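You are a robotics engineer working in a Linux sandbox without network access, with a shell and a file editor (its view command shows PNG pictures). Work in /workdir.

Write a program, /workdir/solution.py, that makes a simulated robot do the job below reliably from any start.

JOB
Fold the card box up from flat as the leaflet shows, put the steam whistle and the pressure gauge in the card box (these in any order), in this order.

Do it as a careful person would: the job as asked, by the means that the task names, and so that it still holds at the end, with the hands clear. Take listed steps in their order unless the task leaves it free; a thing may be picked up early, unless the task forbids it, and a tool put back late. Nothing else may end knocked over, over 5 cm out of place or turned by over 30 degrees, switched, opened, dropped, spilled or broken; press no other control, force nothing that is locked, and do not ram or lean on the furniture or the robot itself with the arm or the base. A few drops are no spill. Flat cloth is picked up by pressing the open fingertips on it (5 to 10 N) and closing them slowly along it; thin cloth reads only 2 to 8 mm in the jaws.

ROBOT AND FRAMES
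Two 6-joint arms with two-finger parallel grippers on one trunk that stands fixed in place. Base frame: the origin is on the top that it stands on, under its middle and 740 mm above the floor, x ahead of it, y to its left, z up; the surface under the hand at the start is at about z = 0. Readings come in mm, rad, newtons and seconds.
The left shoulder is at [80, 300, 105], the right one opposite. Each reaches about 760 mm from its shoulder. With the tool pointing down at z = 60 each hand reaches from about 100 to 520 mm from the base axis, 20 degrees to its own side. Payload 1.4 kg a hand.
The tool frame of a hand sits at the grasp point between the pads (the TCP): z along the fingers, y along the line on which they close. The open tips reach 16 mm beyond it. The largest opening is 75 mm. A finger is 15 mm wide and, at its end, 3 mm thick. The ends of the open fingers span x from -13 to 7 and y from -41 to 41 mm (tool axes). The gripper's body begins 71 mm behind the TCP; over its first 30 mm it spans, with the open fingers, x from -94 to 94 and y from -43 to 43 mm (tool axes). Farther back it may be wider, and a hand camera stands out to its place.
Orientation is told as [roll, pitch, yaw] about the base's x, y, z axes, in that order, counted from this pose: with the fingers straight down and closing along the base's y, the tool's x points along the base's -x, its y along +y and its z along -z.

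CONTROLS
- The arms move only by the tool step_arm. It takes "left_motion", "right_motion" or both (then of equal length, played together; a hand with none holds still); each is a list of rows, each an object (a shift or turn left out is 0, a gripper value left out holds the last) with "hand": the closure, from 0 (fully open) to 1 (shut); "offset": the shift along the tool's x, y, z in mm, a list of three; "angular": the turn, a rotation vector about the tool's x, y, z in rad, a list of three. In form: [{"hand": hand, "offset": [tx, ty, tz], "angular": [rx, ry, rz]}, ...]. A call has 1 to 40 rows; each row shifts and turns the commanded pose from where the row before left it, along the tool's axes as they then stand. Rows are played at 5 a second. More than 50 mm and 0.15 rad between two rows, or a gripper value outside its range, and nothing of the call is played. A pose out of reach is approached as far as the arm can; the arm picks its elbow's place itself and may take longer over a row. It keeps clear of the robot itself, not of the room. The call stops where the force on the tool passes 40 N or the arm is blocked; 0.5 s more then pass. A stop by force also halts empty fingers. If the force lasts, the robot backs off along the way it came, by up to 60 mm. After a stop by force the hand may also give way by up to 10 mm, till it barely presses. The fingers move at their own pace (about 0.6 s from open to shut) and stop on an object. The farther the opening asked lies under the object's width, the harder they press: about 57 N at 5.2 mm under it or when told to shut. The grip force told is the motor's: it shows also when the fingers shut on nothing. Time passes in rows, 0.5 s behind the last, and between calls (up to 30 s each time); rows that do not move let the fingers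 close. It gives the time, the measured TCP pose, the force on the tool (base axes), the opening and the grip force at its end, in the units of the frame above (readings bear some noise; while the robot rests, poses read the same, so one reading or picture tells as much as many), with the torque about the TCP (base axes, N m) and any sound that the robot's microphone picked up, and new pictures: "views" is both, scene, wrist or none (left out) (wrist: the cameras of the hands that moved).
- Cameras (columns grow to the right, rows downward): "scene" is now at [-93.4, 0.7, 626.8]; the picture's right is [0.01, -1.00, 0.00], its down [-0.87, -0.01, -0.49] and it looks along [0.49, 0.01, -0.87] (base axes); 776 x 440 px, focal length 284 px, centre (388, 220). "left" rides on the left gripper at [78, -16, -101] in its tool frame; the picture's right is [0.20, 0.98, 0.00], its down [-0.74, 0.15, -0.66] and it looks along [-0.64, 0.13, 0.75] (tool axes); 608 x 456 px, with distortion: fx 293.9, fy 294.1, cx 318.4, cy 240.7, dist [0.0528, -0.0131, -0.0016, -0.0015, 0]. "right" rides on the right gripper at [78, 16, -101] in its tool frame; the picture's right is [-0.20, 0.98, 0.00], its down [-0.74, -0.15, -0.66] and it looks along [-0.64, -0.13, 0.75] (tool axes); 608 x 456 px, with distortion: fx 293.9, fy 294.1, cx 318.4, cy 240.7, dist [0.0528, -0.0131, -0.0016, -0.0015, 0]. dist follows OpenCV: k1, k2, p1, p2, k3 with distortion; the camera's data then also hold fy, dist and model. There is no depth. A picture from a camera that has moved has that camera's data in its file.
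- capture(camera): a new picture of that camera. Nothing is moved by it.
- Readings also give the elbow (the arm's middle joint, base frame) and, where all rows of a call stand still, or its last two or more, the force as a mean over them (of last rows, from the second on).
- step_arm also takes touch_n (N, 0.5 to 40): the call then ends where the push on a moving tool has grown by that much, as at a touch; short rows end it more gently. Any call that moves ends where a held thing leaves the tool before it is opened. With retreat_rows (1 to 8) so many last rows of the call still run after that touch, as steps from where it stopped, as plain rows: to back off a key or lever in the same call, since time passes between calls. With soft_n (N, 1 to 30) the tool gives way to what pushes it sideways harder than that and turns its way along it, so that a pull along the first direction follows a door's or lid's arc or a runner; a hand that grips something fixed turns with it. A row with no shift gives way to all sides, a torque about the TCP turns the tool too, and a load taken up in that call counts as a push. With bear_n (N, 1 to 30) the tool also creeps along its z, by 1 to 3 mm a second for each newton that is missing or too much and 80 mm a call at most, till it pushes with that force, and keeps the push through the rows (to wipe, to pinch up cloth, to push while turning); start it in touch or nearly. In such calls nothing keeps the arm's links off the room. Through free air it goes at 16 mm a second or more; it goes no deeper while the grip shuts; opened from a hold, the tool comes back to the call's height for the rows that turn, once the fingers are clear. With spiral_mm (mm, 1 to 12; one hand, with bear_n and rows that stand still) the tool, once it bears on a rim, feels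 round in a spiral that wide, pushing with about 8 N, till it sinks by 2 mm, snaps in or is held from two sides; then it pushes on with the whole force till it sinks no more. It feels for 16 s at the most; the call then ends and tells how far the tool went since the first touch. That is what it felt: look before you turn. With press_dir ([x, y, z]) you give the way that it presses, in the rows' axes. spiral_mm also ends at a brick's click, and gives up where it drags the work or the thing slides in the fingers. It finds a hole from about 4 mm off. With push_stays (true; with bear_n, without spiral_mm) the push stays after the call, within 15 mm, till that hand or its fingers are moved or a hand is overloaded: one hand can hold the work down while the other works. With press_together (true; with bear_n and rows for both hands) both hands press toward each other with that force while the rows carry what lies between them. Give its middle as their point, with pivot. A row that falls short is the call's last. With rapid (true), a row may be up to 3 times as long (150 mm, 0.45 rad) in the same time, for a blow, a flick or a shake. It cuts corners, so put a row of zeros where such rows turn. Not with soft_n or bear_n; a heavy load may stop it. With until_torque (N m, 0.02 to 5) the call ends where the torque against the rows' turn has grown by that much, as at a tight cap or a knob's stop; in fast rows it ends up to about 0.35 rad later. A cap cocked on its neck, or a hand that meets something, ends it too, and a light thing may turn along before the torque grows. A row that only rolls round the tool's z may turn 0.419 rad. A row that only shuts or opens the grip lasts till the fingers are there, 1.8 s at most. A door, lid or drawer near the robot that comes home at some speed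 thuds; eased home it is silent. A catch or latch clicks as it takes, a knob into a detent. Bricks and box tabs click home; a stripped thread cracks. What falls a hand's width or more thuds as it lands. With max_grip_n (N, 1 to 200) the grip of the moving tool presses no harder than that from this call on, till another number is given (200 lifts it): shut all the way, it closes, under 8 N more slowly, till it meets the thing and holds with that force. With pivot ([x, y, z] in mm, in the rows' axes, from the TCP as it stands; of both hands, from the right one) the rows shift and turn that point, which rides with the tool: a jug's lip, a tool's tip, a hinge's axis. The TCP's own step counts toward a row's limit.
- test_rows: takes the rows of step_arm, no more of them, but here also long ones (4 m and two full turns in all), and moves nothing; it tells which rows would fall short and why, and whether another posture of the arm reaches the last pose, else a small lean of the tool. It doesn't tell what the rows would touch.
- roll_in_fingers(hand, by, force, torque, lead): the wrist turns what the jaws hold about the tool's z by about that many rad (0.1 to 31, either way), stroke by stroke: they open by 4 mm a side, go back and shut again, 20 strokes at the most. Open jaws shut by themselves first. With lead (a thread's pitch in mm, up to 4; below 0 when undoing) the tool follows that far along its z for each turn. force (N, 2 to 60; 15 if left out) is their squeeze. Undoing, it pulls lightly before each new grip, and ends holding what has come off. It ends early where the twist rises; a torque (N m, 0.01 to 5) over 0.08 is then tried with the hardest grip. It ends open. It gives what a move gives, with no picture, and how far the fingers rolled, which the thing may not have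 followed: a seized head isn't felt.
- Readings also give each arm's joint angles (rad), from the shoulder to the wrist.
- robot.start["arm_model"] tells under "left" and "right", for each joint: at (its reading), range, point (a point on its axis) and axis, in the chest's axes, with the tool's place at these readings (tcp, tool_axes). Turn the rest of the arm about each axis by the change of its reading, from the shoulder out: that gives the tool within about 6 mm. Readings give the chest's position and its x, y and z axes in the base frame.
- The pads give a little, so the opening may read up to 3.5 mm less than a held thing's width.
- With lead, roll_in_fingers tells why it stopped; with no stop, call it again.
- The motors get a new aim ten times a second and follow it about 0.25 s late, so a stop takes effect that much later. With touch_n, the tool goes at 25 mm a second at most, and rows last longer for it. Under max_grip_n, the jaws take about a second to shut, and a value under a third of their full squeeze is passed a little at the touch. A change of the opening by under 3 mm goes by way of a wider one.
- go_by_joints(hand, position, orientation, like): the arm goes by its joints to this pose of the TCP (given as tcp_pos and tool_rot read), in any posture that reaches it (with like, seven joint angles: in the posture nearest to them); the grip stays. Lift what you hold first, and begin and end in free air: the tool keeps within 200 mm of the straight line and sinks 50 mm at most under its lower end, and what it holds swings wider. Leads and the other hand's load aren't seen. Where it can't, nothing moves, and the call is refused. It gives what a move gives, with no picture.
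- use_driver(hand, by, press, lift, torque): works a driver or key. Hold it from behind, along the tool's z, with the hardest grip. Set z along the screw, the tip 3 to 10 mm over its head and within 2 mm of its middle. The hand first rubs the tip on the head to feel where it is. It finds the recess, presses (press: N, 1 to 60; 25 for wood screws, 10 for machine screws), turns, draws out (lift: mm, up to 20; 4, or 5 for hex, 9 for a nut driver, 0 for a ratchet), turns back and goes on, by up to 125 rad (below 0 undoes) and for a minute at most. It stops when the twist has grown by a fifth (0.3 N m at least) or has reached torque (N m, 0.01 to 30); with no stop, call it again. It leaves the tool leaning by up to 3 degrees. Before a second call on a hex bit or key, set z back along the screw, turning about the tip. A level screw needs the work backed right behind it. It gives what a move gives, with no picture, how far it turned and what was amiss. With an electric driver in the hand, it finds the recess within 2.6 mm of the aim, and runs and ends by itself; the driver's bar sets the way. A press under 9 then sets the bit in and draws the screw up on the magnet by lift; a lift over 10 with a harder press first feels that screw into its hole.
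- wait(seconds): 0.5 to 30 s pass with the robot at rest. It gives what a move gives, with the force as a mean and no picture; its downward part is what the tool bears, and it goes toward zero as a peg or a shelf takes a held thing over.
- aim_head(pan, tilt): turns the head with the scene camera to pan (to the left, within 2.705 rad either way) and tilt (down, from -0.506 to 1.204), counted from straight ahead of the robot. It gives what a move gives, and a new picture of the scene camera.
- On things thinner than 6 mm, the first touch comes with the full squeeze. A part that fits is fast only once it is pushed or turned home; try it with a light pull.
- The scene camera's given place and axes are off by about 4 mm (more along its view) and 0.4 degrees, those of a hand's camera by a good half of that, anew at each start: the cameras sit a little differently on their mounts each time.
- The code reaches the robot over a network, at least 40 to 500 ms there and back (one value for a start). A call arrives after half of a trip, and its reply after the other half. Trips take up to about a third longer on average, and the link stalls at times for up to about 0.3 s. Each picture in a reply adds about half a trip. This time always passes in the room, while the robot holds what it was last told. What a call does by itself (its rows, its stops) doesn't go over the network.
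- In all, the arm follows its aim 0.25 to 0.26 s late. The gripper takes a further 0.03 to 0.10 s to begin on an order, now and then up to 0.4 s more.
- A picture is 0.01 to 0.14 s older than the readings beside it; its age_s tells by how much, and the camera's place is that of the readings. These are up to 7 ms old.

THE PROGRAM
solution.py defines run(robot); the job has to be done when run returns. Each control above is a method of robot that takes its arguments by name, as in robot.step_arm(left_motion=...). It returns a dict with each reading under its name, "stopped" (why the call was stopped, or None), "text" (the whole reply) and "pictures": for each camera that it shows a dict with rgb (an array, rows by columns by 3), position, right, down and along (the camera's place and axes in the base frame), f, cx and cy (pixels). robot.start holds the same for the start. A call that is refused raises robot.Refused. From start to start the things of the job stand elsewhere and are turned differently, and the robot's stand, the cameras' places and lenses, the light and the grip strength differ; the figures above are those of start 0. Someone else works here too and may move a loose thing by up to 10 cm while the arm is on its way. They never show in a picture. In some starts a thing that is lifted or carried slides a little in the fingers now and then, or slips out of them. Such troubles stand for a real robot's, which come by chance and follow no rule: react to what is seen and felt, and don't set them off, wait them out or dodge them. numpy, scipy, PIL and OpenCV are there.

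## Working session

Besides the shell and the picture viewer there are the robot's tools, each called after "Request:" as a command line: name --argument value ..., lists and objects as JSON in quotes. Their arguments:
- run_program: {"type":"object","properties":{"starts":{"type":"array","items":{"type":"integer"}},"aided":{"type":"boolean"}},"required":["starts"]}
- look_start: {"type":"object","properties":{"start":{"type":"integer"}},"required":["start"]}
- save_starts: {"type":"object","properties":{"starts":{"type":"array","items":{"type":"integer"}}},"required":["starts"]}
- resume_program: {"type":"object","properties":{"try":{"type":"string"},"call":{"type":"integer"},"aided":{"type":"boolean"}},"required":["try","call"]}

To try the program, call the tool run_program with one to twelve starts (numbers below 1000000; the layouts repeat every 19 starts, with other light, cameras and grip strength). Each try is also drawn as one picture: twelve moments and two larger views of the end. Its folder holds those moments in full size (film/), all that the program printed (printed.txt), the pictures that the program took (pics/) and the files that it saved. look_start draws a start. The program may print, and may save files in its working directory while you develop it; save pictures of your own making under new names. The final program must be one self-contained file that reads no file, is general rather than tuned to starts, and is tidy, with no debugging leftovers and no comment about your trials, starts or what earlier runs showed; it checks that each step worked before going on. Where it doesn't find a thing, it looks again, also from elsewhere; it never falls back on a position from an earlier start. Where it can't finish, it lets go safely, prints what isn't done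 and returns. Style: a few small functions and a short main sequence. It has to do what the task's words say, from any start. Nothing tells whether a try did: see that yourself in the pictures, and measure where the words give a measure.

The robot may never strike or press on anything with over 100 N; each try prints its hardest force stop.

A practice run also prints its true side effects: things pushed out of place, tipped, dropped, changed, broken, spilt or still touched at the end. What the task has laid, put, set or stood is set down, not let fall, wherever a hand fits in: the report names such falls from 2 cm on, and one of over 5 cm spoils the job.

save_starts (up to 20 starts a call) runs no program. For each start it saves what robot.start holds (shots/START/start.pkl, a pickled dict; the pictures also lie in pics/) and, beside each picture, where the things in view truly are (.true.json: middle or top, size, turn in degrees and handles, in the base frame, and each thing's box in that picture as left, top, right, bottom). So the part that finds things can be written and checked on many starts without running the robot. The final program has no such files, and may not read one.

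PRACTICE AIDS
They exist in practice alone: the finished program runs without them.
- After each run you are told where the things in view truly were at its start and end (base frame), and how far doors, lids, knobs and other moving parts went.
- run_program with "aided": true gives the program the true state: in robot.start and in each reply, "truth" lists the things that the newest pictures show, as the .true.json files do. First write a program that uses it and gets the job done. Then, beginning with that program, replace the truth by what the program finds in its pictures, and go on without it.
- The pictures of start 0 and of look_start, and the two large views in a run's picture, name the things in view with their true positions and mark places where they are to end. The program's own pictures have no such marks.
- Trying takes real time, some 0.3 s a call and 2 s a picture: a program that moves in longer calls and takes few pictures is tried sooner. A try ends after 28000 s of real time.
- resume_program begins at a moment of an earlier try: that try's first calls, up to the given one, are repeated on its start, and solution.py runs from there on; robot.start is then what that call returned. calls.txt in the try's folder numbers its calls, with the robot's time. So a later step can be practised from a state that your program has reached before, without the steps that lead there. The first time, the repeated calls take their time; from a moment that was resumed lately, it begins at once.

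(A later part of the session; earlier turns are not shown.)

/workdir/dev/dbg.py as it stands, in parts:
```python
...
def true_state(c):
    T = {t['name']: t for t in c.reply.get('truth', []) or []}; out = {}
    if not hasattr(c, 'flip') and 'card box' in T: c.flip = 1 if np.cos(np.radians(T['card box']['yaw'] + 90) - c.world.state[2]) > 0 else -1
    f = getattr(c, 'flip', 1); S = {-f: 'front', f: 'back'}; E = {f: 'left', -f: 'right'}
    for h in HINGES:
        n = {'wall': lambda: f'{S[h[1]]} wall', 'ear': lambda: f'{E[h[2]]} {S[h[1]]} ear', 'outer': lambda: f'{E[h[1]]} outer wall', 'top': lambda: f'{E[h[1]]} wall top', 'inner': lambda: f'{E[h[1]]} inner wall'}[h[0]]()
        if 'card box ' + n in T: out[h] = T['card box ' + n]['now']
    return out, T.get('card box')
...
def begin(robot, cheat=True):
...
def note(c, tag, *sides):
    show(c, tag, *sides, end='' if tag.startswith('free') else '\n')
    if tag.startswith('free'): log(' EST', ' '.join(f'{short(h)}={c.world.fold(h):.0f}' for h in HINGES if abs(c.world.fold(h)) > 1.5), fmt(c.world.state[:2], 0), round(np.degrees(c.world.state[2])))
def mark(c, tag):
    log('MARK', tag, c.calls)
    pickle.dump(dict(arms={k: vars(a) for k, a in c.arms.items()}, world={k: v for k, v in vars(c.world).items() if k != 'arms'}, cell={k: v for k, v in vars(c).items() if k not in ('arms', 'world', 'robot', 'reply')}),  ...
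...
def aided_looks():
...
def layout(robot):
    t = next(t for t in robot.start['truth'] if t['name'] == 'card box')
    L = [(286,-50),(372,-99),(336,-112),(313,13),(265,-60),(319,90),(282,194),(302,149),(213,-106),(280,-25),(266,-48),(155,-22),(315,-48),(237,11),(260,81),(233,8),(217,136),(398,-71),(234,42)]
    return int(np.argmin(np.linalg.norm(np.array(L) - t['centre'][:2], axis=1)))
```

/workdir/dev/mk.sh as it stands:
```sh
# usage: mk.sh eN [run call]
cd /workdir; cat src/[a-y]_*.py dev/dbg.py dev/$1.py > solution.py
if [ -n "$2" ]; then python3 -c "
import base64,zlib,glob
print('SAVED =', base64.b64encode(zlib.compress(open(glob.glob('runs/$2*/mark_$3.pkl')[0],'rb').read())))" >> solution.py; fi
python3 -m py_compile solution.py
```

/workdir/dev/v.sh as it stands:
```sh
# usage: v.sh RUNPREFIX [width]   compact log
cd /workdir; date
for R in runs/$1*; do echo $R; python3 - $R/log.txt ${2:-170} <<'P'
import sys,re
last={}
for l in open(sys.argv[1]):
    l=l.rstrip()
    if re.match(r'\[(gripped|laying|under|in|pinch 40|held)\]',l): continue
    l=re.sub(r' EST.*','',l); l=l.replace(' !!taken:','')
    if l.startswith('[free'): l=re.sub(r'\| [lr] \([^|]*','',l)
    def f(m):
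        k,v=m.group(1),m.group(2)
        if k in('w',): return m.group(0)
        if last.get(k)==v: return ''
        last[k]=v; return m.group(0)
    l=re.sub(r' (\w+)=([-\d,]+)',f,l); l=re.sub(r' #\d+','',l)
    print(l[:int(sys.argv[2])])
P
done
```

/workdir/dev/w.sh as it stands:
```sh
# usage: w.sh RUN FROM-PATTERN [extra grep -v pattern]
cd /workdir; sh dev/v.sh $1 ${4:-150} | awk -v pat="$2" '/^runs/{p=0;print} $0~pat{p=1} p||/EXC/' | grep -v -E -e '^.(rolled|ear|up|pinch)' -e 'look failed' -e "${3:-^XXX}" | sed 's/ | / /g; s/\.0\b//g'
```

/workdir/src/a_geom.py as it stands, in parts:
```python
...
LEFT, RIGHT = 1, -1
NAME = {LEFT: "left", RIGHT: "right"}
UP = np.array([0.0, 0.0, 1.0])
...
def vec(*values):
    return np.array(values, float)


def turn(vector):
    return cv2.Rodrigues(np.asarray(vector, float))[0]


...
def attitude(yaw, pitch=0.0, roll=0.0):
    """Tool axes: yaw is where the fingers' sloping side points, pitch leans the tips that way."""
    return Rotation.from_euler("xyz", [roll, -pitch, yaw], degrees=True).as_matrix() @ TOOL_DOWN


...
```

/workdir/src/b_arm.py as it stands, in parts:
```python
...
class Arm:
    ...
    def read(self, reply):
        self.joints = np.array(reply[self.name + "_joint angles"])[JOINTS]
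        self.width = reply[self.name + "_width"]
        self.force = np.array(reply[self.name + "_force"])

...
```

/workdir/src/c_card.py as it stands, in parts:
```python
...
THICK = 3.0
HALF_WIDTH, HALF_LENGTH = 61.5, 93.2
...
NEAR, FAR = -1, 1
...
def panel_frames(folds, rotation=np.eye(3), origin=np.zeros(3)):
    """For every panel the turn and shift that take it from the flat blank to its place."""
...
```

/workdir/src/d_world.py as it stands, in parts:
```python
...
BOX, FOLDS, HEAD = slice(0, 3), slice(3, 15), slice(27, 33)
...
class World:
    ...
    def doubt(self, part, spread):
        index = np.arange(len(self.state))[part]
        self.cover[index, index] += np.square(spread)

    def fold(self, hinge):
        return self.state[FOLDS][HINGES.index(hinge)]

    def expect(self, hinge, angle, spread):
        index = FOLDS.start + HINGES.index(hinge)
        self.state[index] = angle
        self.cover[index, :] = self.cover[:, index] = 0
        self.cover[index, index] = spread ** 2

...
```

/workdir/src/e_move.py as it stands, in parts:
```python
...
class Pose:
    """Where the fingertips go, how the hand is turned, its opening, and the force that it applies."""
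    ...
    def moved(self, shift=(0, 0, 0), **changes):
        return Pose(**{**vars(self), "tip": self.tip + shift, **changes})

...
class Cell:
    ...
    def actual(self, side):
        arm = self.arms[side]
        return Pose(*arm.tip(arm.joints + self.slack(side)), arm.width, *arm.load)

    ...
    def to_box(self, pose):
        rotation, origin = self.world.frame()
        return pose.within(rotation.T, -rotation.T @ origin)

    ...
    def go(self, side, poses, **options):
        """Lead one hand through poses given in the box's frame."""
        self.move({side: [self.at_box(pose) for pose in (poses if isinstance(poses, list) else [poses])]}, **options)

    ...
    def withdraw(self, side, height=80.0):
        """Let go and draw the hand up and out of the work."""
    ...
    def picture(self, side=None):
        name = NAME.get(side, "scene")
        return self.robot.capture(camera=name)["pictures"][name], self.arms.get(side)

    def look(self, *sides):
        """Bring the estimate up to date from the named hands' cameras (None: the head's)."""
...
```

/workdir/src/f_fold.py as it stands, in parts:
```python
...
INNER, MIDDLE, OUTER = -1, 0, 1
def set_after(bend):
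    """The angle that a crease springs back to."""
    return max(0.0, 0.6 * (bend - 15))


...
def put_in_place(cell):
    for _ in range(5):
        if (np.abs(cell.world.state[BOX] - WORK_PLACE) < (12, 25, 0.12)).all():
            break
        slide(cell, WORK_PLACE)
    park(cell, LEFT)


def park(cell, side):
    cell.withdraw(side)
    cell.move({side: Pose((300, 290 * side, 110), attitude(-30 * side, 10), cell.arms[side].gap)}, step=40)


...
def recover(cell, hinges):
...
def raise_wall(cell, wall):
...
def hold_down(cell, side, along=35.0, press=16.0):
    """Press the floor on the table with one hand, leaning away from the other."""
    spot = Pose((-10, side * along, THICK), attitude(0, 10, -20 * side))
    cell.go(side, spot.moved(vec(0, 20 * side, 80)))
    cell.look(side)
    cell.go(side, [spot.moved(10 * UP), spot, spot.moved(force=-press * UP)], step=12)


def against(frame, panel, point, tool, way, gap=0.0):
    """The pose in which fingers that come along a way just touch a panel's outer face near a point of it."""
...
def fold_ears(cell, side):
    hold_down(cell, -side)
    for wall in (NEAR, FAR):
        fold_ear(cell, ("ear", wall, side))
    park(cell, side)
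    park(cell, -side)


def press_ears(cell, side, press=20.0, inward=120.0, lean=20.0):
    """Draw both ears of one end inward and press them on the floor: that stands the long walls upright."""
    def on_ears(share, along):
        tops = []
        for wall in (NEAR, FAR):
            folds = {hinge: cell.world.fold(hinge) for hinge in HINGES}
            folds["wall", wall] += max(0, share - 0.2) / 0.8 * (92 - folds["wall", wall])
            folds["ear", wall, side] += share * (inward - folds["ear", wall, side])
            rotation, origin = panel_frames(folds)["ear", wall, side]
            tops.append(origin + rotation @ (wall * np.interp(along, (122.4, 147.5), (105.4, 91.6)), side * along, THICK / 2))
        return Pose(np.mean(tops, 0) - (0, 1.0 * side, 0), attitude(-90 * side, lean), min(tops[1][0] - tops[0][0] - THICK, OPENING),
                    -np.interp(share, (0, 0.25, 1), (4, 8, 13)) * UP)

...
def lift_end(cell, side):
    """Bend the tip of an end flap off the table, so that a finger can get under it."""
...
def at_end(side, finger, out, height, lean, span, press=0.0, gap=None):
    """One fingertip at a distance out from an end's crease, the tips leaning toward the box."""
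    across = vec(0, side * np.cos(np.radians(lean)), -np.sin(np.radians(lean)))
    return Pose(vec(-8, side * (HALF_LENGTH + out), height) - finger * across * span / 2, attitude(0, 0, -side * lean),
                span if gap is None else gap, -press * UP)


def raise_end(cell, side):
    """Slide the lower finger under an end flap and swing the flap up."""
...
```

Request:
run_program --starts '[0,9,10]' --aided true

```text
start 0: the program ran to its end; ended at 467 s after 321 calls; force stops 2, the hardest at 40 N; side effects: none; picture: runs/037_start0/film.png
truly, at the start (base frame, mm): card box middle [286.0, -50.0, 2.0], turned -73.0 degrees; steam whistle middle [429.0, 269.0, 14.0], turned 179.0 degrees; card box inside top [290.0, -49.0, 3.0], turned -73.0 degrees; pressure gauge middle [302.0, -314.0, 12.0], turned -52.0 degrees; card box right inner wall middle [335.0, -214.0, 2.0], turned to 0.0 degrees (shut 90.0, open 0.0); card box right wall top middle [327.0, -189.0, 2.0], turned to 0.0 degrees (shut 90.0, open 0.0); card box right outer wall middle [319.0, -162.0, 2.0], turned to 0.0 degrees (shut 90.0, open 0.0); card box right back ear middle [400.0, -138.0, 2.0], turned to 0.0 degrees (shut 90.0, open 0.0); card box right front ear middle [238.0, -186.0, 2.0], turned to 0.0 degrees (shut 90.0, open 0.0); card box left back ear middle [333.0, 86.0, 2.0], turned to 0.0 degrees (shut 90.0, open 0.0); card box left inner wall middle [237.0, 115.0, 2.0], turned to 0.0 degrees (shut 90.0, open 0.0); card box left wall top middle [244.0, 89.0, 2.0], turned to 0.0 degrees (shut 90.0, open 0.0); card box back wall middle [368.0, -25.0, 2.0], turned to 0.0 degrees (shut 90.0, open 0.0); card box left outer wall middle [252.0, 63.0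, 2.0], turned to 0.0 degrees (shut 90.0, open 0.0); card box front wall middle [204.0, -74.0, 2.0], turned to 0.0 degrees (shut 90.0, open 0.0); box leaflet middle [605.0, 37.0, 133.0], turned -88.0 degrees
truly, at the end (base frame, mm): card box middle [269.0, -29.0, 2.0], turned -85.0 degrees; steam whistle middle [429.0, 269.0, 14.0], turned 179.0 degrees; card box inside top [273.0, -28.0, 3.0], turned -85.0 degrees; pressure gauge middle [302.0, -314.0, 12.0], turned -52.0 degrees; card box right inner wall middle [282.0, -169.0, 63.0], turned to 14.4 degrees (shut 90.0, open 0.0); card box right wall top middle [281.0, -157.0, 39.0], turned to 1.3 degrees (shut 90.0, open 0.0); card box right outer wall middle [279.0, -138.0, 19.0], turned to 47.0 degrees (shut 90.0, open 0.0); card box right front ear middle [231.0, -127.0, 33.0], turned to 80.4 degrees (shut 90.0, open 0.0); card box right back ear middle [322.0, -119.0, 32.0], turned to 79.8 degrees (shut 90.0, open 0.0); card box left inner wall middle [253.0, 142.0, 2.0], turned to 0.0 degrees (shut 90.0, open 0.0); card box left wall top middle [255.0, 116.0, 2.0], turned to 0.2 degrees (shut 90.0, open 0.0); card box left back ear middle [305.0, 69.0, 32.0], turned to 81.9 degrees (shut 90.0, open 0.0); card box left outer wall middle [258.0, 88.0, 2.0], turned to -0.0 degrees (shut 90.0, open 0.0); card box left front ear middle [213.0, 60.0, 34.0], turned to 82.0 degrees (shut 90.0, open 0.0); card box front wall middle [197.0, -35.0, 23.0], turned to 64.8 degrees (shut 90.0, open 0.0); card box back wall middle [339.0, -22.0, 24.0], turned to 68.7 degrees (shut 90.0, open 0.0)
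truly, parts that move: card box right inner wall turns from 90 (shut) to 0 (open) degrees: 0 at the start, 0 to 34.9 on the way, 14.4 at the end; card box right wall top turns from 90 (shut) to 0 (open) degrees: 0 at the start, -0.1 to 14.8 on the way, 1.3 at the end; card box right outer wall turns from 90 (shut) to 0 (open) degrees: 0 at the start, -0.2 to 98 on the way, 47 at the end; card box right back ear turns from 90 (shut) to 0 (open) degrees: 0 at the start, -1.2 to 151.1 on the way, 79.8 at the end; card box right front ear turns from 90 (shut) to 0 (open) degrees: 0 at the start, 0 to 153.4 on the way, 80.4 at the end; card box left back ear turns from 90 (shut) to 0 (open) degrees: 0 at the start, -1.1 to 154.1 on the way, 81.9 at the end; card box left inner wall turns from 90 (shut) to 0 (open) degrees: 0 at the start, 0 to 0 on the way, 0 at the end; card box left wall top turns from 90 (shut) to 0 (open) degrees: 0 at the start, 0 to 0.2 on the way, 0.2 at the end

start 9: the program ran to its end; ended at 467 s after 303 calls; force stops 0; side effects: none; picture: runs/037_start9/film.png
truly, at the start (base frame, mm): card box middle [280.0, -25.0, 2.0], turned -89.0 degrees; steam whistle middle [399.0, 304.0, 14.0], turned 128.0 degrees; card box inside top [284.0, -25.0, 3.0], turned -89.0 degrees; pressure gauge middle [306.0, -299.0, 12.0], turned 131.0 degrees; card box right inner wall middle [284.0, -196.0, 2.0], turned to 0.0 degrees (shut 90.0, open 0.0); card box right back ear middle [367.0, -140.0, 2.0], turned to 0.0 degrees (shut 90.0, open 0.0); card box right wall top middle [283.0, -170.0, 2.0], turned to 0.0 degrees (shut 90.0, open 0.0); card box right outer wall middle [283.0, -142.0, 2.0], turned to 0.0 degrees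 (shut 90.0, open 0.0); card box left inner wall middle [276.0, 147.0, 2.0], turned to 0.0 degrees (shut 90.0, open 0.0); card box left back ear middle [362.0, 94.0, 2.0], turned to 0.0 degrees (shut 90.0, open 0.0); card box left wall top middle [277.0, 120.0, 2.0], turned to 0.0 degrees (shut 90.0, open 0.0); box leaflet middle [498.0, -62.0, 133.0], turned -90.0 degrees; card box left outer wall middle [277.0, 93.0, 2.0], turned to 0.0 degrees (shut 90.0, open 0.0); card box right front ear middle [198.0, -143.0, 2.0], turned to 0.0 degrees (shut 90.0, open 0.0); card box back wall middle [366.0, -23.0, 2.0], turned to -0.0 degrees (shut 90.0, open 0.0); card box left front ear middle [193.0, 90.0, 2.0], turned to 0.0 degrees (shut 90.0, open 0.0)
truly, at the end (base frame, mm): card box middle [254.0, -35.0, 2.0], turned -83.0 degrees; steam whistle middle [399.0, 304.0, 14.0], turned 128.0 degrees; card box inside top [258.0, -35.0, 3.0], turned -83.0 degrees; pressure gauge middle [306.0, -299.0, 12.0], turned 131.0 degrees; card box right inner wall middle [273.0, -186.0, 54.0], turned to 10.1 degrees (shut 90.0, open 0.0); card box right wall top middle [271.0, -168.0, 34.0], turned to 1.3 degrees (shut 90.0, open 0.0); card box right outer wall middle [268.0, -147.0, 17.0], turned to 38.7 degrees (shut 90.0, open 0.0); card box right back ear middle [313.0, -123.0, 33.0], turned to 80.6 degrees (shut 90.0, open 0.0); card box right front ear middle [218.0, -136.0, 34.0], turned to 78.4 degrees (shut 90.0, open 0.0); card box left inner wall middle [233.0, 135.0, 2.0], turned to 0.0 degrees (shut 90.0, open 0.0); card box left wall top middle [236.0, 108.0, 2.0], turned to 0.2 degrees (shut 90.0, open 0.0); card box left back ear middle [290.0, 69.0, 33.0], turned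 to 69.6 degrees (shut 90.0, open 0.0); card box left outer wall middle [240.0, 81.0, 2.0], turned to 0.1 degrees (shut 90.0, open 0.0); card box left front ear middle [194.0, 52.0, 34.0], turned to 80.8 degrees (shut 90.0, open 0.0); card box back wall middle [325.0, -27.0, 23.0], turned to 65.1 degrees (shut 90.0, open 0.0); card box front wall middle [182.0, -45.0, 23.0], turned to 62.2 degrees (shut 90.0, open 0.0)
truly, parts that move: card box right inner wall turns from 90 (shut) to 0 (open) degrees: 0 at the start, -0.4 to 25.1 on the way, 10.1 at the end; card box right back ear turns from 90 (shut) to 0 (open) degrees: 0 at the start, -1.4 to 152.4 on the way, 80.6 at the end; card box right wall top turns from 90 (shut) to 0 (open) degrees: 0 at the start, 0 to 14.4 on the way, 1.3 at the end; card box right outer wall turns from 90 (shut) to 0 (open) degrees: 0 at the start, -0.2 to 98.3 on the way, 38.7 at the end; card box left inner wall turns from 90 (shut) to 0 (open) degrees: 0 at the start, 0 to 0.1 on the way, 0 at the end; card box left back ear turns from 90 (shut) to 0 (open) degrees: 0 at the start, -0.1 to 152.2 on the way, 69.6 at the end; card box left wall top turns from 90 (shut) to 0 (open) degrees: 0 at the start, -0.1 to 0.2 on the way, 0.2 at the end; card box left outer wall turns from 90 (shut) to 0 (open) degrees: 0 at the start, 0 to 0.7 on the way, 0.1 at the end

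start 10: the program ran to its end; ended at 445 s after 306 calls; force stops 0; side effects: none; picture: runs/037_start10/film.png
truly, at the start (base frame, mm): card box middle [266.0, -48.0, 2.0], turned 77.0 degrees; steam whistle middle [401.0, 269.0, 14.0], turned 136.0 degrees; card box inside top [262.0, -47.0, 3.0], turned 77.0 degrees; pressure gauge middle [406.0, -393.0, 12.0], turned 114.0 degrees; card box left front ear middle [322.0, -181.0, 2.0], turned to 0.0 degrees (shut 90.0, open 0.0); card box left inner wall middle [227.0, -216.0, 2.0], turned to 0.0 degrees (shut 90.0, open 0.0); card box right inner wall middle [305.0, 119.0, 2.0], turned to 0.0 degrees (shut 90.0, open 0.0); card box left wall top middle [234.0, -189.0, 2.0], turned to 0.0 degrees (shut 90.0, open 0.0); card box left outer wall middle [240.0, -163.0, 2.0], turned to 0.0 degrees (shut 90.0, open 0.0); card box right wall top middle [299.0, 93.0, 2.0], turned to 0.0 degrees (shut 90.0, open 0.0); card box front wall middle [350.0, -68.0, 2.0], turned to 0.0 degrees (shut 90.0, open 0.0); card box right front ear middle [375.0, 47.0, 2.0], turned to 0.0 degrees (shut 90.0, open 0.0); card box right outer wall middle [293.0, 66.0, 2.0], turned to 0.0 degrees (shut 90.0, open 0.0); card box right back ear middle [210.0, 84.0, 2.0], turned to 0.0 degrees (shut 90.0, open 0.0); card box left back ear middle [158.0, -143.0, 2.0], turned to 0.0 degrees (shut 90.0, open 0.0); box leaflet middle [588.0, 1.0, 133.0], turned -91.0 degrees
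truly, at the end (base frame, mm): card box middle [247.0, -36.0, 2.0], turned 93.0 degrees; steam whistle middle [401.0, 269.0, 14.0], turned 136.0 degrees; card box inside top [243.0, -36.0, 3.0], turned 93.0 degrees; pressure gauge middle [406.0, -393.0, 12.0], turned 114.0 degrees; card box left inner wall middle [255.0, -176.0, 63.0], turned to 15.4 degrees (shut 90.0, open 0.0); card box left wall top middle [254.0, -164.0, 39.0], turned to 1.6 degrees (shut 90.0, open 0.0); card box left outer wall middle [253.0, -145.0, 19.0], turned to 47.0 degrees (shut 90.0, open 0.0); card box left front ear middle [299.0, -126.0, 33.0], turned to 81.7 degrees (shut 90.0, open 0.0); card box right inner wall middle [236.0, 136.0, 2.0], turned to 0.0 degrees (shut 90.0, open 0.0); card box left back ear middle [201.0, -133.0, 35.0], turned to 80.0 degrees (shut 90.0, open 0.0); card box right wall top middle [238.0, 109.0, 2.0], turned to 0.5 degrees (shut 90.0, open 0.0); card box right front ear middle [288.0, 64.0, 33.0], turned to 75.9 degrees (shut 90.0, open 0.0); card box right outer wall middle [239.0, 82.0, 2.0], turned to -0.0 degrees (shut 90.0, open 0.0); card box right back ear middle [190.0, 54.0, 35.0], turned to 84.4 degrees (shut 90.0, open 0.0); card box front wall middle [318.0, -31.0, 23.0], turned to 65.0 degrees (shut 90.0, open 0.0); card box back wall middle [172.0, -40.0, 22.0], turned to 57.5 degrees (shut 90.0, open 0.0)
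truly, parts that move: card box left front ear turns from 90 (shut) to 0 (open) degrees: 0 at the start, -0.1 to 156.8 on the way, 81.7 at the end; card box left inner wall turns from 90 (shut) to 0 (open) degrees: 0 at the start, 0 to 37.5 on the way, 15.4 at the end; card box right inner wall turns from 90 (shut) to 0 (open) degrees: 0 at the start, 0 to 0.1 on the way, 0 at the end; card box left wall top turns from 90 (shut) to 0 (open) degrees: 0 at the start, -0.5 to 10.3 on the way, 1.6 at the end; card box left outer wall turns from 90 (shut) to 0 (open) degrees: 0 at the start, -0.2 to 98.6 on the way, 47 at the end; card box right wall top turns from 90 (shut) to 0 (open) degrees: 0 at the start, 0 to 0.5 on the way, 0.5 at the end; card box front wall turns from 90 (shut) to 0 (open) degrees: 0 at the start, 0 to 128 on the way, 65 at the end; card box right front ear turns from 90 (shut) to 0 (open) degrees: 0 at the start, 0 to 157.6 on the way, 75.9 at the end
```

```bash
cd /workdir; sh dev/w.sh 037 'MARK ears' '^.press 0.25' | head -150
```

```text
runs/037_start0
MARK ears 213
[free] 334s F=72 efl=81 ir=12 box=263,8,2,-87,0
[raised] 352s r (-10,-50,83) e(-2,-1,3) F(1,-2,2) w=36 F=70 enr=109 efr=115 or=98 tr=15 ir=32
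[free] 355s F=69 enr=81 efr=80 or=38 ir=12
[press 0.5] 376s l (-5,78,46) e(-3,2,-3) F(0,-0,7) w=58 N=77 F=76 enl=115 efl=108
[press 0.75] 378s l (-4,70,39) e(-4,-1,-5) F(-0,-0,8) w=49 N=86 F=83 enl=128 efl=119
[press 1] 380s l (-9,74,30) e(-9,7,-9) F(-1,-1,9) w=45 N=74 F=92 enl=130 efl=117 efr=88 box=266,11,2,-87,0
[pressed] 381s l (-28,96,5) e(-18,21,-25) F(0,0,5) w=45 N=66 F=72 efl=82 efr=80 box=264,10,2,-85,0
[press 0.5] 400s l (-4,80,48) e(-1,3,-2) F(-1,1,8) w=55 N=70 F=77 enl=108 efl=103
[press 0.75] 402s l (-6,75,36) e(-5,5,-7) F(-1,0,7) w=44 N=71 F=92 enl=119 efl=110 efr=88 box=268,-1,2,-84,0
[press 1] 404s l (-5,69,30) e(-5,7,-7) F(-0,1,8) w=37 N=70 enl=126 efl=120
[pressed] 405s l (-23,90,6) e(-18,22,-24) F(-1,-1,8) w=37 N=68 F=73 enl=127 efl=86 efr=80 box=266,-2,2,-83,0
[press 0.5] 424s l (-12,89,37) e(-9,12,-12) F(-2,1,2) w=54 N=69 F=90 enl=110 efl=86 efr=85 box=272,-12,2,-85,0
[press 0.75] 426s l (-13,88,31) e(-12,24,-12) F(-1,3,8) w=43 F=92 enl=113 efl=85 efr=88 box=272,-12,1,-85,0
[press 1] 428s l (-10,83,30) e(-10,35,-7) F(-1,4,14) w=38 N=68 enl=114 efl=86 or=42 box=274,-16,1,-85,0
[pressed] 431s l (-9,86,28) e(1,3,-1) F(-1,2,19) w=38 N=67 enl=110
[press 0.5] 449s l (-1,85,49) e(2,7,-0) F(-1,2,9) w=58 N=76 F=78 enl=97 efl=94
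[press 0.75] 451s l (-2,67,41) e(-0,-2,-3) F(-1,0,8) w=48 N=85 F=91 enl=122 efl=127 enr=81 efr=87
[press 1] 453s l (-12,89,12) e(-12,22,-26) F(1,-0,1) w=43 N=72 F=75 enl=119 efl=121 efr=80 box=270,-20,2,-86,0
[pressed] 456s l (-16,96,5) e(-4,7,-8) F(0,-0,16) w=42 N=68 F=73 enl=116 efl=110 box=270,-20,2,-85,0
[free done] 467s N=65 F=69 enl=82 efl=82 enr=80 or=47 ir=14 box=269,-29,2,-85,0
runs/037_start10
MARK ears 186
[free] 297s F=64 enr=80 ir=5 box=261,-5,2,86,0
[free] 316s F=70 efr=82 ir=13 box=269,2,2,84,0
[raised] 334s r (-11,-48,84) e(-3,1,4) F(-1,-2,4) w=36 F=68 enr=108 efr=115 or=99 tr=10 ir=26
[free] 336s F=67 enr=81 efr=82 or=36 ir=12
[press 0.5] 357s l (-2,84,49) e(-0,9,-0) F(-0,1,9) w=56 N=73 F=71 enl=98 efl=96
[press 0.75] 359s l (-8,69,35) e(-7,2,-8) F(-0,-0,5) w=47 F=91 enl=128 efl=121 efr=87
[press 1] 361s l (-22,83,13) e(-22,20,-25) F(0,0,2) w=41 N=66 F=70 enl=136 efl=83 enr=80 efr=82 box=271,2,2,84,0
[pressed] 364s l (-30,87,3) e(-8,5,-9) F(1,0,13) w=41 N=60 enl=137 or=37 box=268,2,2,85,0
[press 0.5] 377s l (-12,81,40) e(-9,6,-10) F(0,0,3) w=57 N=65 F=88 enl=121 efl=90 efr=83 or=38 box=266,-12,2,85,0
[press 0.75] 379s l (-15,83,32) e(-14,16,-12) F(-0,2,6) w=45 F=92 efl=86 efr=88 box=266,-13,1,84,0
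[press 1] 381s l (-20,75,12) e(-20,21,-24) F(-0,0,1) w=38 F=70 enl=142 efl=83 efr=82 box=266,-13,2,85,0
[pressed] 384s l (-23,79,4) e(-4,4,-8) F(-1,-2,15) w=37 N=60 enl=143 box=265,-13,2,85,0
[press 0.5] 402s l (-3,88,50) e(1,10,0) F(0,1,9) w=56 N=72 F=73 enl=96 efl=84
[press 0.75] 404s l (-9,72,36) e(-8,6,-8) F(-1,-1,5) w=44 N=70 F=92 enl=128 efl=108 efr=88 box=255,-20,2,89,0
[press 1] 406s l (-11,74,32) e(-11,14,-5) F(-2,1,11) w=38 N=69 enl=126 efl=105 box=255,-20,1,89,0
[pressed] 408s l (-29,90,5) e(-18,17,-26) F(1,-1,6) w=38 N=65 F=70 enl=136 efl=83 efr=82 box=251,-20,2,91,0
[press 0.5] 426s l (-1,92,50) e(2,16,-0) F(0,3,11) w=55 N=70 F=72 enl=89 efl=83
[press 0.75] 429s l (-9,72,28) e(-8,10,-15) F(0,0,2) w=44 F=80 enl=130 efl=121 box=248,-24,2,92,0
[press 1] 430s l (-15,77,15) e(-15,21,-21) F(0,0,2) w=38 N=68 F=74 enl=134 efl=97 box=250,-24,2,92,0
[pressed] 433s l (-23,86,4) e(-8,10,-12) F(-0,-2,14) w=37 N=62 F=70 efl=83 box=248,-24,2,92,0
[free done] 445s N=58 F=65 enl=84 efl=76 or=47 tr=2 ir=15 box=247,-36,2,93,0
runs/037_start9
MARK ears 185
[free] 309s F=67 efr=81 box=259,1,2,-92,0
[free] 327s F=70 efr=81 box=266,8,2,-93,0
[raised] 348s r (-8,-51,84) e(-0,-2,4) F(0,-1,4) w=37 N=66 F=68 enr=110 efr=113 or=98 tr=14 ir=25
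[free] 350s F=67 enr=79 efr=81 or=40 ir=10
[press 0.5] 370s l (-8,85,45) e(-8,7,-4) F(-1,0,7) w=57 N=74 F=74 enl=110 efl=102
[press 0.75] 372s l (-16,92,25) e(-16,22,-19) F(1,-0,1) w=47 N=72 F=70 efl=80 box=270,6,2,-92,0
[press 1] 375s l (-24,85,11) e(-24,30,-27) F(-0,1,1) w=41 N=71 enl=118 box=267,1,2,-90,0
[pressed] 378s l (-29,92,4) e(-5,6,-7) F(0,0,13) w=41 N=68 enl=107 efl=79 box=266,0,2,-89,0
[press 0.5] 397s l (-17,101,30) e(-16,24,-19) F(-0,1,-0) w=54 N=66 F=70 enl=98 efl=72 efr=81 box=271,-10,2,-92,0
[press 0.75] 399s l (-19,89,20) e(-19,29,-24) F(0,0,0) w=43 N=67 enl=124 box=271,-11,2,-92,0
[press 1] 401s l (-20,80,8) e(-20,35,-29) F(-1,1,0) w=36 enl=137
[pressed] 405s l (-21,83,5) e(-0,3,-3) F(2,-0,14) w=36 N=62 enl=133
[press 0.5] 424s l (-20,99,32) e(-18,22,-18) F(-1,1,2) w=55 N=63 F=92 enl=96 efl=75 efr=88 box=261,-10,2,-88,0
[press 0.75] 427s l (-20,90,19) e(-19,29,-25) F(-1,2,0) w=45 N=65 F=70 enl=117 efr=81
[press 1] 429s l (-22,81,8) e(-22,34,-29) F(-0,1,-0) w=37 enl=133
[pressed] 433s l (-25,86,3) e(-3,6,-5) F(-1,1,14) w=37 N=63 enl=126 box=259,-10,2,-87,0
[press 0.5] 447s l (-11,96,36) e(-9,19,-13) F(0,0,3) w=53 N=69 F=91 enl=99 efl=77 efr=88 box=256,-16,2,-83,0
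[press 0.75] 450s l (-13,95,19) e(-12,32,-24) F(-0,-0,1) w=41 F=70 enl=113 efl=79 efr=81 box=256,-17,2,-83,0
[press 1] 452s l (-15,86,7) e(-15,41,-30) F(-0,2,0) w=34 N=70 enl=125 box=256,-21,2,-82,0
[pressed] 456s l (-16,89,4) e(-1,3,-3) F(1,0,15) w=34 N=66 enl=116
[free done] 467s N=62 F=65 enl=81 efl=70 or=39 box=254,-35,2,-83,0
```

```bash
cd /workdir; cat > dev/e22.py <<'P'
def lay_down(cell, wall, presses=(30,)):
    side, hinge = RIGHT, ("wall", wall)
    start = cell.world.fold(hinge)
    def behind(angle, back=0.0, more=0.0):
        frame = panel_frames({hinge: angle})[hinge]
        way = frame[0][:, 2]
        tool = turn(np.radians([0, wall * np.interp(angle, (70, 130), (20, 0)), 0])) @ attitude(-90 * side, 12)
        pose = against(frame, hinge, vec(wall * (HALF_WIDTH + np.interp(angle, (70, 130), (34, 37))), 68 * side, 0), tool, way)
        push = max(0, 0.19 * (angle - max(start, set_after(angle)))) * (back == 0)
        steep = np.radians(min(90, max(0, 1.3 * (angle - 90))))
        return pose.moved(-back * way, force=push * vec(-wall * np.cos(steep), 0, -np.sin(steep)) - more * UP)
    cell.go(side, behind(start, 12).moved(50 * UP))
    cell.look(side)
    cell.go(side, behind(start, 12), step=15)
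    cell.go(side, [behind(a) for a in np.linspace(start, 125, 6)], step=6); note(cell, 'lay 125', side)
    cell.go(side, [behind(a) for a in (135, 145)], step=4, rest=2); note(cell, 'lay 145', side)
    for p in presses:
        cell.go(side, behind(155, 0, p - 13), step=4, rest=4); note(cell, f'lay {p}', side)
    cell.go(side, [behind(a) for a in np.linspace(150, 85, 7)] + [behind(85, 10), behind(85, 10).moved(50 * UP)], step=10)
    cell.world.expect(hinge, 84, 5)
    for end in NAME: cell.world.expect(("ear", wall, end), -5, 8)
    cell.look(side); note(cell, 'free lay', side)
def pinch_ear(cell, hinge):
    _, wall, side = hinge
    start, stand = cell.world.fold(hinge), cell.world.fold(("wall", wall))
    tool = turn(np.radians([0, wall * (90 - stand), 0])) @ attitude(-90 * side, 20)
    frame = panel_frames({("wall", wall): stand})["wall", wall]
    def fingers(inside, along, outside=-12.0, height=17.0):
        return Pose(frame[0] @ vec(wall * (HALF_WIDTH + height), side * along, (inside + outside) / 2) + frame[1], tool, inside - outside)
    back = min(-8, 45 * np.sin(np.radians(start)) - 10)
    way = [fingers(back, 130, back - 6), fingers(12, 130, -8), fingers(27, 120), fingers(38, 102), fingers(40, 82), fingers(34, 62)]
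    cell.go(side, way[0].moved(50 * UP), max_grip_n=200)
    cell.look(side)
    cell.go(side, way[0], step=15)
    cell.go(side, way[1:4], step=6); note(cell, 'swept', side)
    cell.go(side, way[4:], step=6); note(cell, 'swept', side)
    cell.go(side, [fingers(26, 60, -3), fingers(18, 60, 0), fingers(10, 60, 0)], step=3, rest=4, max_grip_n=20); note(cell, 'pinched', side)
    cell.go(side, [fingers(18, 60, -3), fingers(30, 64, -10), fingers(40, 82), fingers(40, 112), fingers(40, 112).moved(50 * UP)], step=10, max_grip_n=200)
    cell.world.expect(hinge, 90, 12)
    cell.world.doubt(BOX, vec(2, 2, 0.03))
    cell.look(side); note(cell, "free ear", side)
def clicked(c, side):
    c.picture(None)
    f = true_state(c)[0]
    return f.get(('outer', side), 0) > 80 and f.get(('top', side), 0) > 60
def roll(cell, side, variant, before=None):
    steps = [(-14, 80, 54, 56), (-38, 62, 42, 54, 1), (-40, 43, 25, 46, 4), (-36, 28, 12, 39, 5), (-27, 20, 5, 29, 4), (-17, 16, 3, 19, 3), (-9, 14, 2, 11, 2, 0)]
    P = lambda *a: at_end(side, INNER, *a)
    cell.go(side, [P(*step) for step in ((105, 52, 52, 40), (66, 56, 52, 40), (24, 82, 54, 48))], step=15, max_grip_n=200)
    for step in steps:
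        cell.go(side, P(*step), step=8, rest=2)
        if step[0] in (-38, -36, -17): note(cell, str(step[:2]), side)
    cell.go(side, P(*step), rest=4); note(cell, 'shut', side, -side)
    cell.picture(side)
    if variant == 1:
        for lean in (-12, 0, 12, 0):
            cell.go(side, P(-9, 14, lean, 11, 10, 0), step=4, rest=2); note(cell, f'lean {lean}', side)
    if variant == 2:
        cell.go(side, P(-9, 14, 0, 11, 0, 0), rest=3, max_grip_n=8)
        cell.go(side, P(-9, 6, 0, 11, 25, 0), step=3, rest=3, max_grip_n=8); note(cell, 'slide', side)
    cell.go(side, P(-9, 14, 0, 11, 0, 0))
    cell.go(side, P(-16, 14, 0, 26), rest=3, max_grip_n=200); note(cell, 'open', side)
    cell.go(side, P(-16, 75, 0, 26), step=15)
    cell.go(side, P(105, 85, 40, 40))
    note(cell, "free", side)
    return clicked(cell, side)
def press_upright(cell, side):
    press_ears(cell, side, 16, 120, 0)
    here, meant = cell.to_box(cell.actual(side)), cell.to_box(cell.meant(side))
    cell.go(side, meant.moved(tool=attitude(-90 * side, 14)), step=4, rest=2); note(cell, 'leant', side)
def main(robot):
    c = begin(robot); aided_looks(); L = layout(robot)
    put_in_place(c)
    raise_wall(c, FAR); raise_wall(c, NEAR); park(c, RIGHT); put_in_place(c); park(c, RIGHT); mark(c, 'walls')
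    if L == 10:
        fold_ears(c, RIGHT); fold_ears(c, LEFT)
    else:
        hold_down(c, LEFT, 55, 20)
        for wall in (FAR, NEAR):
            try: lay_down(c, wall, (18, 25, 32) if L == 0 else (25,))
            except Trouble as t: note(c, str(t)[:60], RIGHT); recover(c, []); hold_down(c, LEFT, 55, 20)
        for side in (RIGHT, LEFT):
            if side == LEFT: hold_down(c, -side, 55)
            for wall in (NEAR, FAR): pinch_ear(c, ("ear", wall, side))
            park(c, side); park(c, -side)
    c.look(None); mark(c, 'ears')
    held = False
    for side in (RIGHT, LEFT):
        lift_end(c, side)
        c.go(side, Pose((0, 200 * side, 70), attitude(0, 10), 36))
        hold_down(c, -side, 50); raise_end(c, side)
        for variant in (0, 1, 2):
            try:
                if not held and (L == 10 or variant == 2):
                    c.withdraw(-side); c.look(None, -side); press_upright(c, -side)
                    f = true_state(c)[0]
                    if min(f.get(('wall', w), 90) for w in (1, -1)) < 85: continue
                if roll(c, side, variant): held = True; break
            except Trouble as t:
                note(c, str(t)[:60], side); recover(c, []); park(c, side); hold_down(c, -side, 50)
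        park(c, side); park(c, -side); c.look(None); note(c, 'free done')
        if not held: return
P
python3 - <<'P'
s=open('/workdir/src/f_fold.py').read()
s=s.replace("-np.interp(share, (0, 0.25, 1), (4, 8, 13)) * UP)","-np.interp(share, (0, 0.25, 1), (4, 7, 11)) * UP)").replace("np.mean(tops, 0) - (0, 1.0 * side, 0)","np.mean(tops, 0) + (0, 1.0 * side, 0)")
s=s.replace("    spot = Pose((-10, side * along, THICK)","    spot = Pose((-6, side * along, THICK)")
open('/workdir/src/f_fold.py','w').write(s)
P
sh dev/mk.sh e22; python3 dev/dry.py 0;  python3 dev/dry.py 10
```

```text
140 lines; 372 calls

[free done] 372s #372 |  EST N=90 F=90 enl=130 efl=130 enr=90 efr=90 or=48 tr=14 ir=16 (257,0) 0
132 lines; 374 calls

[free done] 374s #374 |  EST N=90 F=90 enl=130 efl=130 enr=86 efr=86 or=48 tr=14 ir=16 (257,0) 0
```

Request:
run_program --starts '[0,9,10]' --aided true

```text
start 0: the program ran to its end; ended at 468 s after 309 calls; force stops 0; side effects: none; picture: runs/038_start0/film.png
truly, at the start (base frame, mm): card box middle [286.0, -50.0, 2.0], turned -73.0 degrees; steam whistle middle [429.0, 269.0, 14.0], turned 179.0 degrees; card box inside top [290.0, -49.0, 3.0], turned -73.0 degrees; pressure gauge middle [302.0, -314.0, 12.0], turned -52.0 degrees; card box right inner wall middle [335.0, -214.0, 2.0], turned to 0.0 degrees (shut 90.0, open 0.0); card box right wall top middle [327.0, -189.0, 2.0], turned to 0.0 degrees (shut 90.0, open 0.0); card box right outer wall middle [319.0, -162.0, 2.0], turned to 0.0 degrees (shut 90.0, open 0.0); card box right back ear middle [400.0, -138.0, 2.0], turned to 0.0 degrees (shut 90.0, open 0.0); card box right front ear middle [238.0, -186.0, 2.0], turned to 0.0 degrees (shut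 90.0, open 0.0); card box left back ear middle [333.0, 86.0, 2.0], turned to 0.0 degrees (shut 90.0, open 0.0); card box left inner wall middle [237.0, 115.0, 2.0], turned to 0.0 degrees (shut 90.0, open 0.0); card box left wall top middle [244.0, 89.0, 2.0], turned to 0.0 degrees (shut 90.0, open 0.0); card box back wall middle [368.0, -25.0, 2.0], turned to 0.0 degrees (shut 90.0, open 0.0); card box left outer wall middle [252.0, 63.0, 2.0], turned to 0.0 degrees (shut 90.0, open 0.0); card box front wall middle [204.0, -74.0, 2.0], turned to 0.0 degrees (shut 90.0, open 0.0); box leaflet middle [605.0, 37.0, 133.0], turned -88.0 degrees
truly, at the end (base frame, mm): card box middle [225.0, 7.0, 2.0], turned -87.0 degrees; steam whistle middle [429.0, 269.0, 14.0], turned 179.0 degrees; card box inside top [229.0, 7.0, 3.0], turned -87.0 degrees; pressure gauge middle [302.0, -314.0, 12.0], turned -52.0 degrees; card box right inner wall middle [233.0, -163.0, 10.0], turned to 16.5 degrees (shut 90.0, open 0.0); card box left inner wall middle [217.0, 178.0, 3.0], turned to 0.2 degrees (shut 90.0, open 0.0); card box left back ear middle [282.0, 126.0, 24.0], turned to 4.5 degrees (shut 90.0, open 0.0); card box left wall top middle [219.0, 152.0, 2.0], turned to 1.0 degrees (shut 90.0, open 0.0); card box right wall top middle [232.0, -138.0, 2.0], turned to 2.0 degrees (shut 90.0, open 0.0); card box right back ear middle [293.0, -107.0, 24.0], turned to 4.0 degrees (shut 90.0, open 0.0); card box left outer wall middle [220.0, 124.0, 2.0], turned to 0.7 degrees (shut 90.0, open 0.0); card box right outer wall middle [231.0, -110.0, 2.0], turned to 0.4 degrees (shut 90.0, open 0.0); card box left front ear middle [178.0, 97.0, 32.0], turned to 84.2 degrees (shut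 90.0, open 0.0); card box right front ear middle [186.0, -87.0, 32.0], turned to 85.0 degrees (shut 90.0, open 0.0); card box back wall middle [289.0, 10.0, 26.0], turned to 83.8 degrees (shut 90.0, open 0.0); card box front wall middle [156.0, 4.0, 24.0], turned to 71.2 degrees (shut 90.0, open 0.0)
truly, parts that move: card box right inner wall turns from 90 (shut) to 0 (open) degrees: 0 at the start, 0 to 16.5 on the way, 16.5 at the end; card box right wall top turns from 90 (shut) to 0 (open) degrees: 0 at the start, -0.7 to 7.4 on the way, 2 at the end; card box right outer wall turns from 90 (shut) to 0 (open) degrees: 0 at the start, -9.7 to 0.9 on the way, 0.4 at the end; card box right back ear turns from 90 (shut) to 0 (open) degrees: 0 at the start, -78.9 to 24.7 on the way, 4 at the end; card box right front ear turns from 90 (shut) to 0 (open) degrees: 0 at the start, -0.4 to 162 on the way, 85 at the end; card box left back ear turns from 90 (shut) to 0 (open) degrees: 0 at the start, -78.9 to 20.4 on the way, 4.5 at the end; card box left inner wall turns from 90 (shut) to 0 (open) degrees: 0 at the start, 0 to 0.3 on the way, 0.2 at the end; card box left wall top turns from 90 (shut) to 0 (open) degrees: 0 at the start, 0 to 3.1 on the way, 1 at the end

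start 9: the program ran to its end; ended at 214 s after 146 calls; force stops 0; side effects: kit box is still touched; picture: runs/038_start9/film.png
truly, at the start (base frame, mm): card box middle [280.0, -25.0, 2.0], turned -89.0 degrees; steam whistle middle [399.0, 304.0, 14.0], turned 128.0 degrees; card box inside top [284.0, -25.0, 3.0], turned -89.0 degrees; pressure gauge middle [306.0, -299.0, 12.0], turned 131.0 degrees; card box right inner wall middle [284.0, -196.0, 2.0], turned to 0.0 degrees (shut 90.0, open 0.0); card box right back ear middle [367.0, -140.0, 2.0], turned to 0.0 degrees (shut 90.0, open 0.0); card box right wall top middle [283.0, -170.0, 2.0], turned to 0.0 degrees (shut 90.0, open 0.0); card box right outer wall middle [283.0, -142.0, 2.0], turned to 0.0 degrees (shut 90.0, open 0.0); card box left inner wall middle [276.0, 147.0, 2.0], turned to 0.0 degrees (shut 90.0, open 0.0); card box left back ear middle [362.0, 94.0, 2.0], turned to 0.0 degrees (shut 90.0, open 0.0); card box left wall top middle [277.0, 120.0, 2.0], turned to 0.0 degrees (shut 90.0, open 0.0); box leaflet middle [498.0, -62.0, 133.0], turned -90.0 degrees; card box left outer wall middle [277.0, 93.0, 2.0], turned to 0.0 degrees (shut 90.0, open 0.0); card box right front ear middle [198.0, -143.0, 2.0], turned to 0.0 degrees (shut 90.0, open 0.0); card box back wall middle [366.0, -23.0, 2.0], turned to -0.0 degrees (shut 90.0, open 0.0); card box left front ear middle [193.0, 90.0, 2.0], turned to 0.0 degrees (shut 90.0, open 0.0)
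truly, at the end (base frame, mm): card box middle [244.0, -6.0, 2.0], turned -91.0 degrees; steam whistle middle [399.0, 304.0, 14.0], turned 128.0 degrees; card box inside top [248.0, -6.0, 3.0], turned -91.0 degrees; pressure gauge middle [306.0, -299.0, 12.0], turned 131.0 degrees; card box left outer wall middle [247.0, 111.0, 2.0], turned to 0.4 degrees (shut 90.0, open 0.0); card box right front ear middle [162.0, -116.0, 22.0], turned to -36.1 degrees (shut 90.0, open 0.0); card box left wall top middle [247.0, 139.0, 2.0], turned to 0.0 degrees (shut 90.0, open 0.0); card box front wall middle [179.0, -5.0, 25.0], turned to 81.7 degrees (shut 90.0, open 0.0); card box left front ear middle [165.0, 106.0, 22.0], turned to -38.8 degrees (shut 90.0, open 0.0); card box back wall middle [309.0, -7.0, 25.0], turned to 82.1 degrees (shut 90.0, open 0.0); card box left back ear middle [328.0, 103.0, 22.0], turned to -38.4 degrees (shut 90.0, open 0.0); card box left inner wall middle [248.0, 166.0, 2.0], turned to 0.0 degrees (shut 90.0, open 0.0); card box right wall top middle [241.0, -151.0, 2.0], turned to 0.1 degrees (shut 90.0, open 0.0); card box right outer wall middle [242.0, -124.0, 2.0], turned to 0.3 degrees (shut 90.0, open 0.0); card box right inner wall middle [241.0, -178.0, 2.0], turned to 0.0 degrees (shut 90.0, open 0.0); card box right back ear middle [323.0, -119.0, 22.0], turned to -37.0 degrees (shut 90.0, open 0.0)
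truly, parts that move: card box right inner wall turns from 90 (shut) to 0 (open) degrees: 0 at the start, 0 to 0.1 on the way, 0 at the end; card box right back ear turns from 90 (shut) to 0 (open) degrees: 0 at the start, -77.3 to 0 on the way, -37 at the end; card box right wall top turns from 90 (shut) to 0 (open) degrees: 0 at the start, 0 to 0.2 on the way, 0.1 at the end; card box right outer wall turns from 90 (shut) to 0 (open) degrees: 0 at the start, 0 to 0.7 on the way, 0.3 at the end; card box left inner wall turns from 90 (shut) to 0 (open) degrees: 0 at the start, 0 to 0.1 on the way, 0 at the end; card box left back ear turns from 90 (shut) to 0 (open) degrees: 0 at the start, -77.3 to 0 on the way, -38.4 at the end; card box left wall top turns from 90 (shut) to 0 (open) degrees: 0 at the start, 0 to 0.2 on the way, 0 at the end; card box left outer wall turns from 90 (shut) to 0 (open) degrees: 0 at the start, 0 to 0.8 on the way, 0.4 at the end

start 10: the program ran to its end; ended at 328 s after 223 calls; force stops 0; side effects: kit box is still touched; picture: runs/038_start10/film.png
truly, at the start (base frame, mm): card box middle [266.0, -48.0, 2.0], turned 77.0 degrees; steam whistle middle [401.0, 269.0, 14.0], turned 136.0 degrees; card box inside top [262.0, -47.0, 3.0], turned 77.0 degrees; pressure gauge middle [406.0, -393.0, 12.0], turned 114.0 degrees; card box left front ear middle [322.0, -181.0, 2.0], turned to 0.0 degrees (shut 90.0, open 0.0); card box left inner wall middle [227.0, -216.0, 2.0], turned to 0.0 degrees (shut 90.0, open 0.0); card box right inner wall middle [305.0, 119.0, 2.0], turned to 0.0 degrees (shut 90.0, open 0.0); card box left wall top middle [234.0, -189.0, 2.0], turned to 0.0 degrees (shut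 90.0, open 0.0); card box left outer wall middle [240.0, -163.0, 2.0], turned to 0.0 degrees (shut 90.0, open 0.0); card box right wall top middle [299.0, 93.0, 2.0], turned to 0.0 degrees (shut 90.0, open 0.0); card box front wall middle [350.0, -68.0, 2.0], turned to 0.0 degrees (shut 90.0, open 0.0); card box right front ear middle [375.0, 47.0, 2.0], turned to 0.0 degrees (shut 90.0, open 0.0); card box right outer wall middle [293.0, 66.0, 2.0], turned to 0.0 degrees (shut 90.0, open 0.0); card box right back ear middle [210.0, 84.0, 2.0], turned to 0.0 degrees (shut 90.0, open 0.0); card box left back ear middle [158.0, -143.0, 2.0], turned to 0.0 degrees (shut 90.0, open 0.0); box leaflet middle [588.0, 1.0, 133.0], turned -91.0 degrees
truly, at the end (base frame, mm): card box middle [257.0, -15.0, 2.0], turned 80.0 degrees; steam whistle middle [401.0, 269.0, 14.0], turned 136.0 degrees; card box inside top [253.0, -15.0, 3.0], turned 80.0 degrees; pressure gauge middle [406.0, -393.0, 12.0], turned 114.0 degrees; card box left inner wall middle [228.0, -184.0, 7.0], turned to 13.0 degrees (shut 90.0, open 0.0); card box right back ear middle [227.0, 85.0, 33.0], turned to 80.8 degrees (shut 90.0, open 0.0); card box right outer wall middle [276.0, 101.0, 2.0], turned to 0.2 degrees (shut 90.0, open 0.0); card box right front ear middle [318.0, 70.0, 33.0], turned to 81.3 degrees (shut 90.0, open 0.0); card box left wall top middle [233.0, -158.0, 2.0], turned to -1.3 degrees (shut 90.0, open 0.0); card box back wall middle [186.0, -3.0, 24.0], turned to 65.9 degrees (shut 90.0, open 0.0); card box right wall top middle [281.0, 128.0, 2.0], turned to 0.2 degrees (shut 90.0, open 0.0); card box left outer wall middle [237.0, -131.0, 2.0], turned to 0.8 degrees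 (shut 90.0, open 0.0); card box front wall middle [327.0, -27.0, 24.0], turned to 66.8 degrees (shut 90.0, open 0.0); card box left back ear middle [195.0, -100.0, 33.0], turned to 82.7 degrees (shut 90.0, open 0.0); card box right inner wall middle [285.0, 154.0, 2.0], turned to 0.0 degrees (shut 90.0, open 0.0); card box left front ear middle [286.0, -117.0, 33.0], turned to 78.7 degrees (shut 90.0, open 0.0)
truly, parts that move: card box left front ear turns from 90 (shut) to 0 (open) degrees: 0 at the start, -0.1 to 149.8 on the way, 78.7 at the end; card box left inner wall turns from 90 (shut) to 0 (open) degrees: 0 at the start, 0 to 44 on the way, 13 at the end; card box right inner wall turns from 90 (shut) to 0 (open) degrees: 0 at the start, 0 to 0.1 on the way, 0 at the end; card box left wall top turns from 90 (shut) to 0 (open) degrees: 0 at the start, -1.4 to 4.7 on the way, -1.3 at the end; card box left outer wall turns from 90 (shut) to 0 (open) degrees: 0 at the start, -0.8 to 0.8 on the way, 0.8 at the end; card box right wall top turns from 90 (shut) to 0 (open) degrees: 0 at the start, 0 to 0.3 on the way, 0.2 at the end; card box front wall turns from 90 (shut) to 0 (open) degrees: 0 at the start, 0 to 129.8 on the way, 66.8 at the end; card box right front ear turns from 90 (shut) to 0 (open) degrees: 0 at the start, 0 to 154.8 on the way, 81.3 at the end
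```

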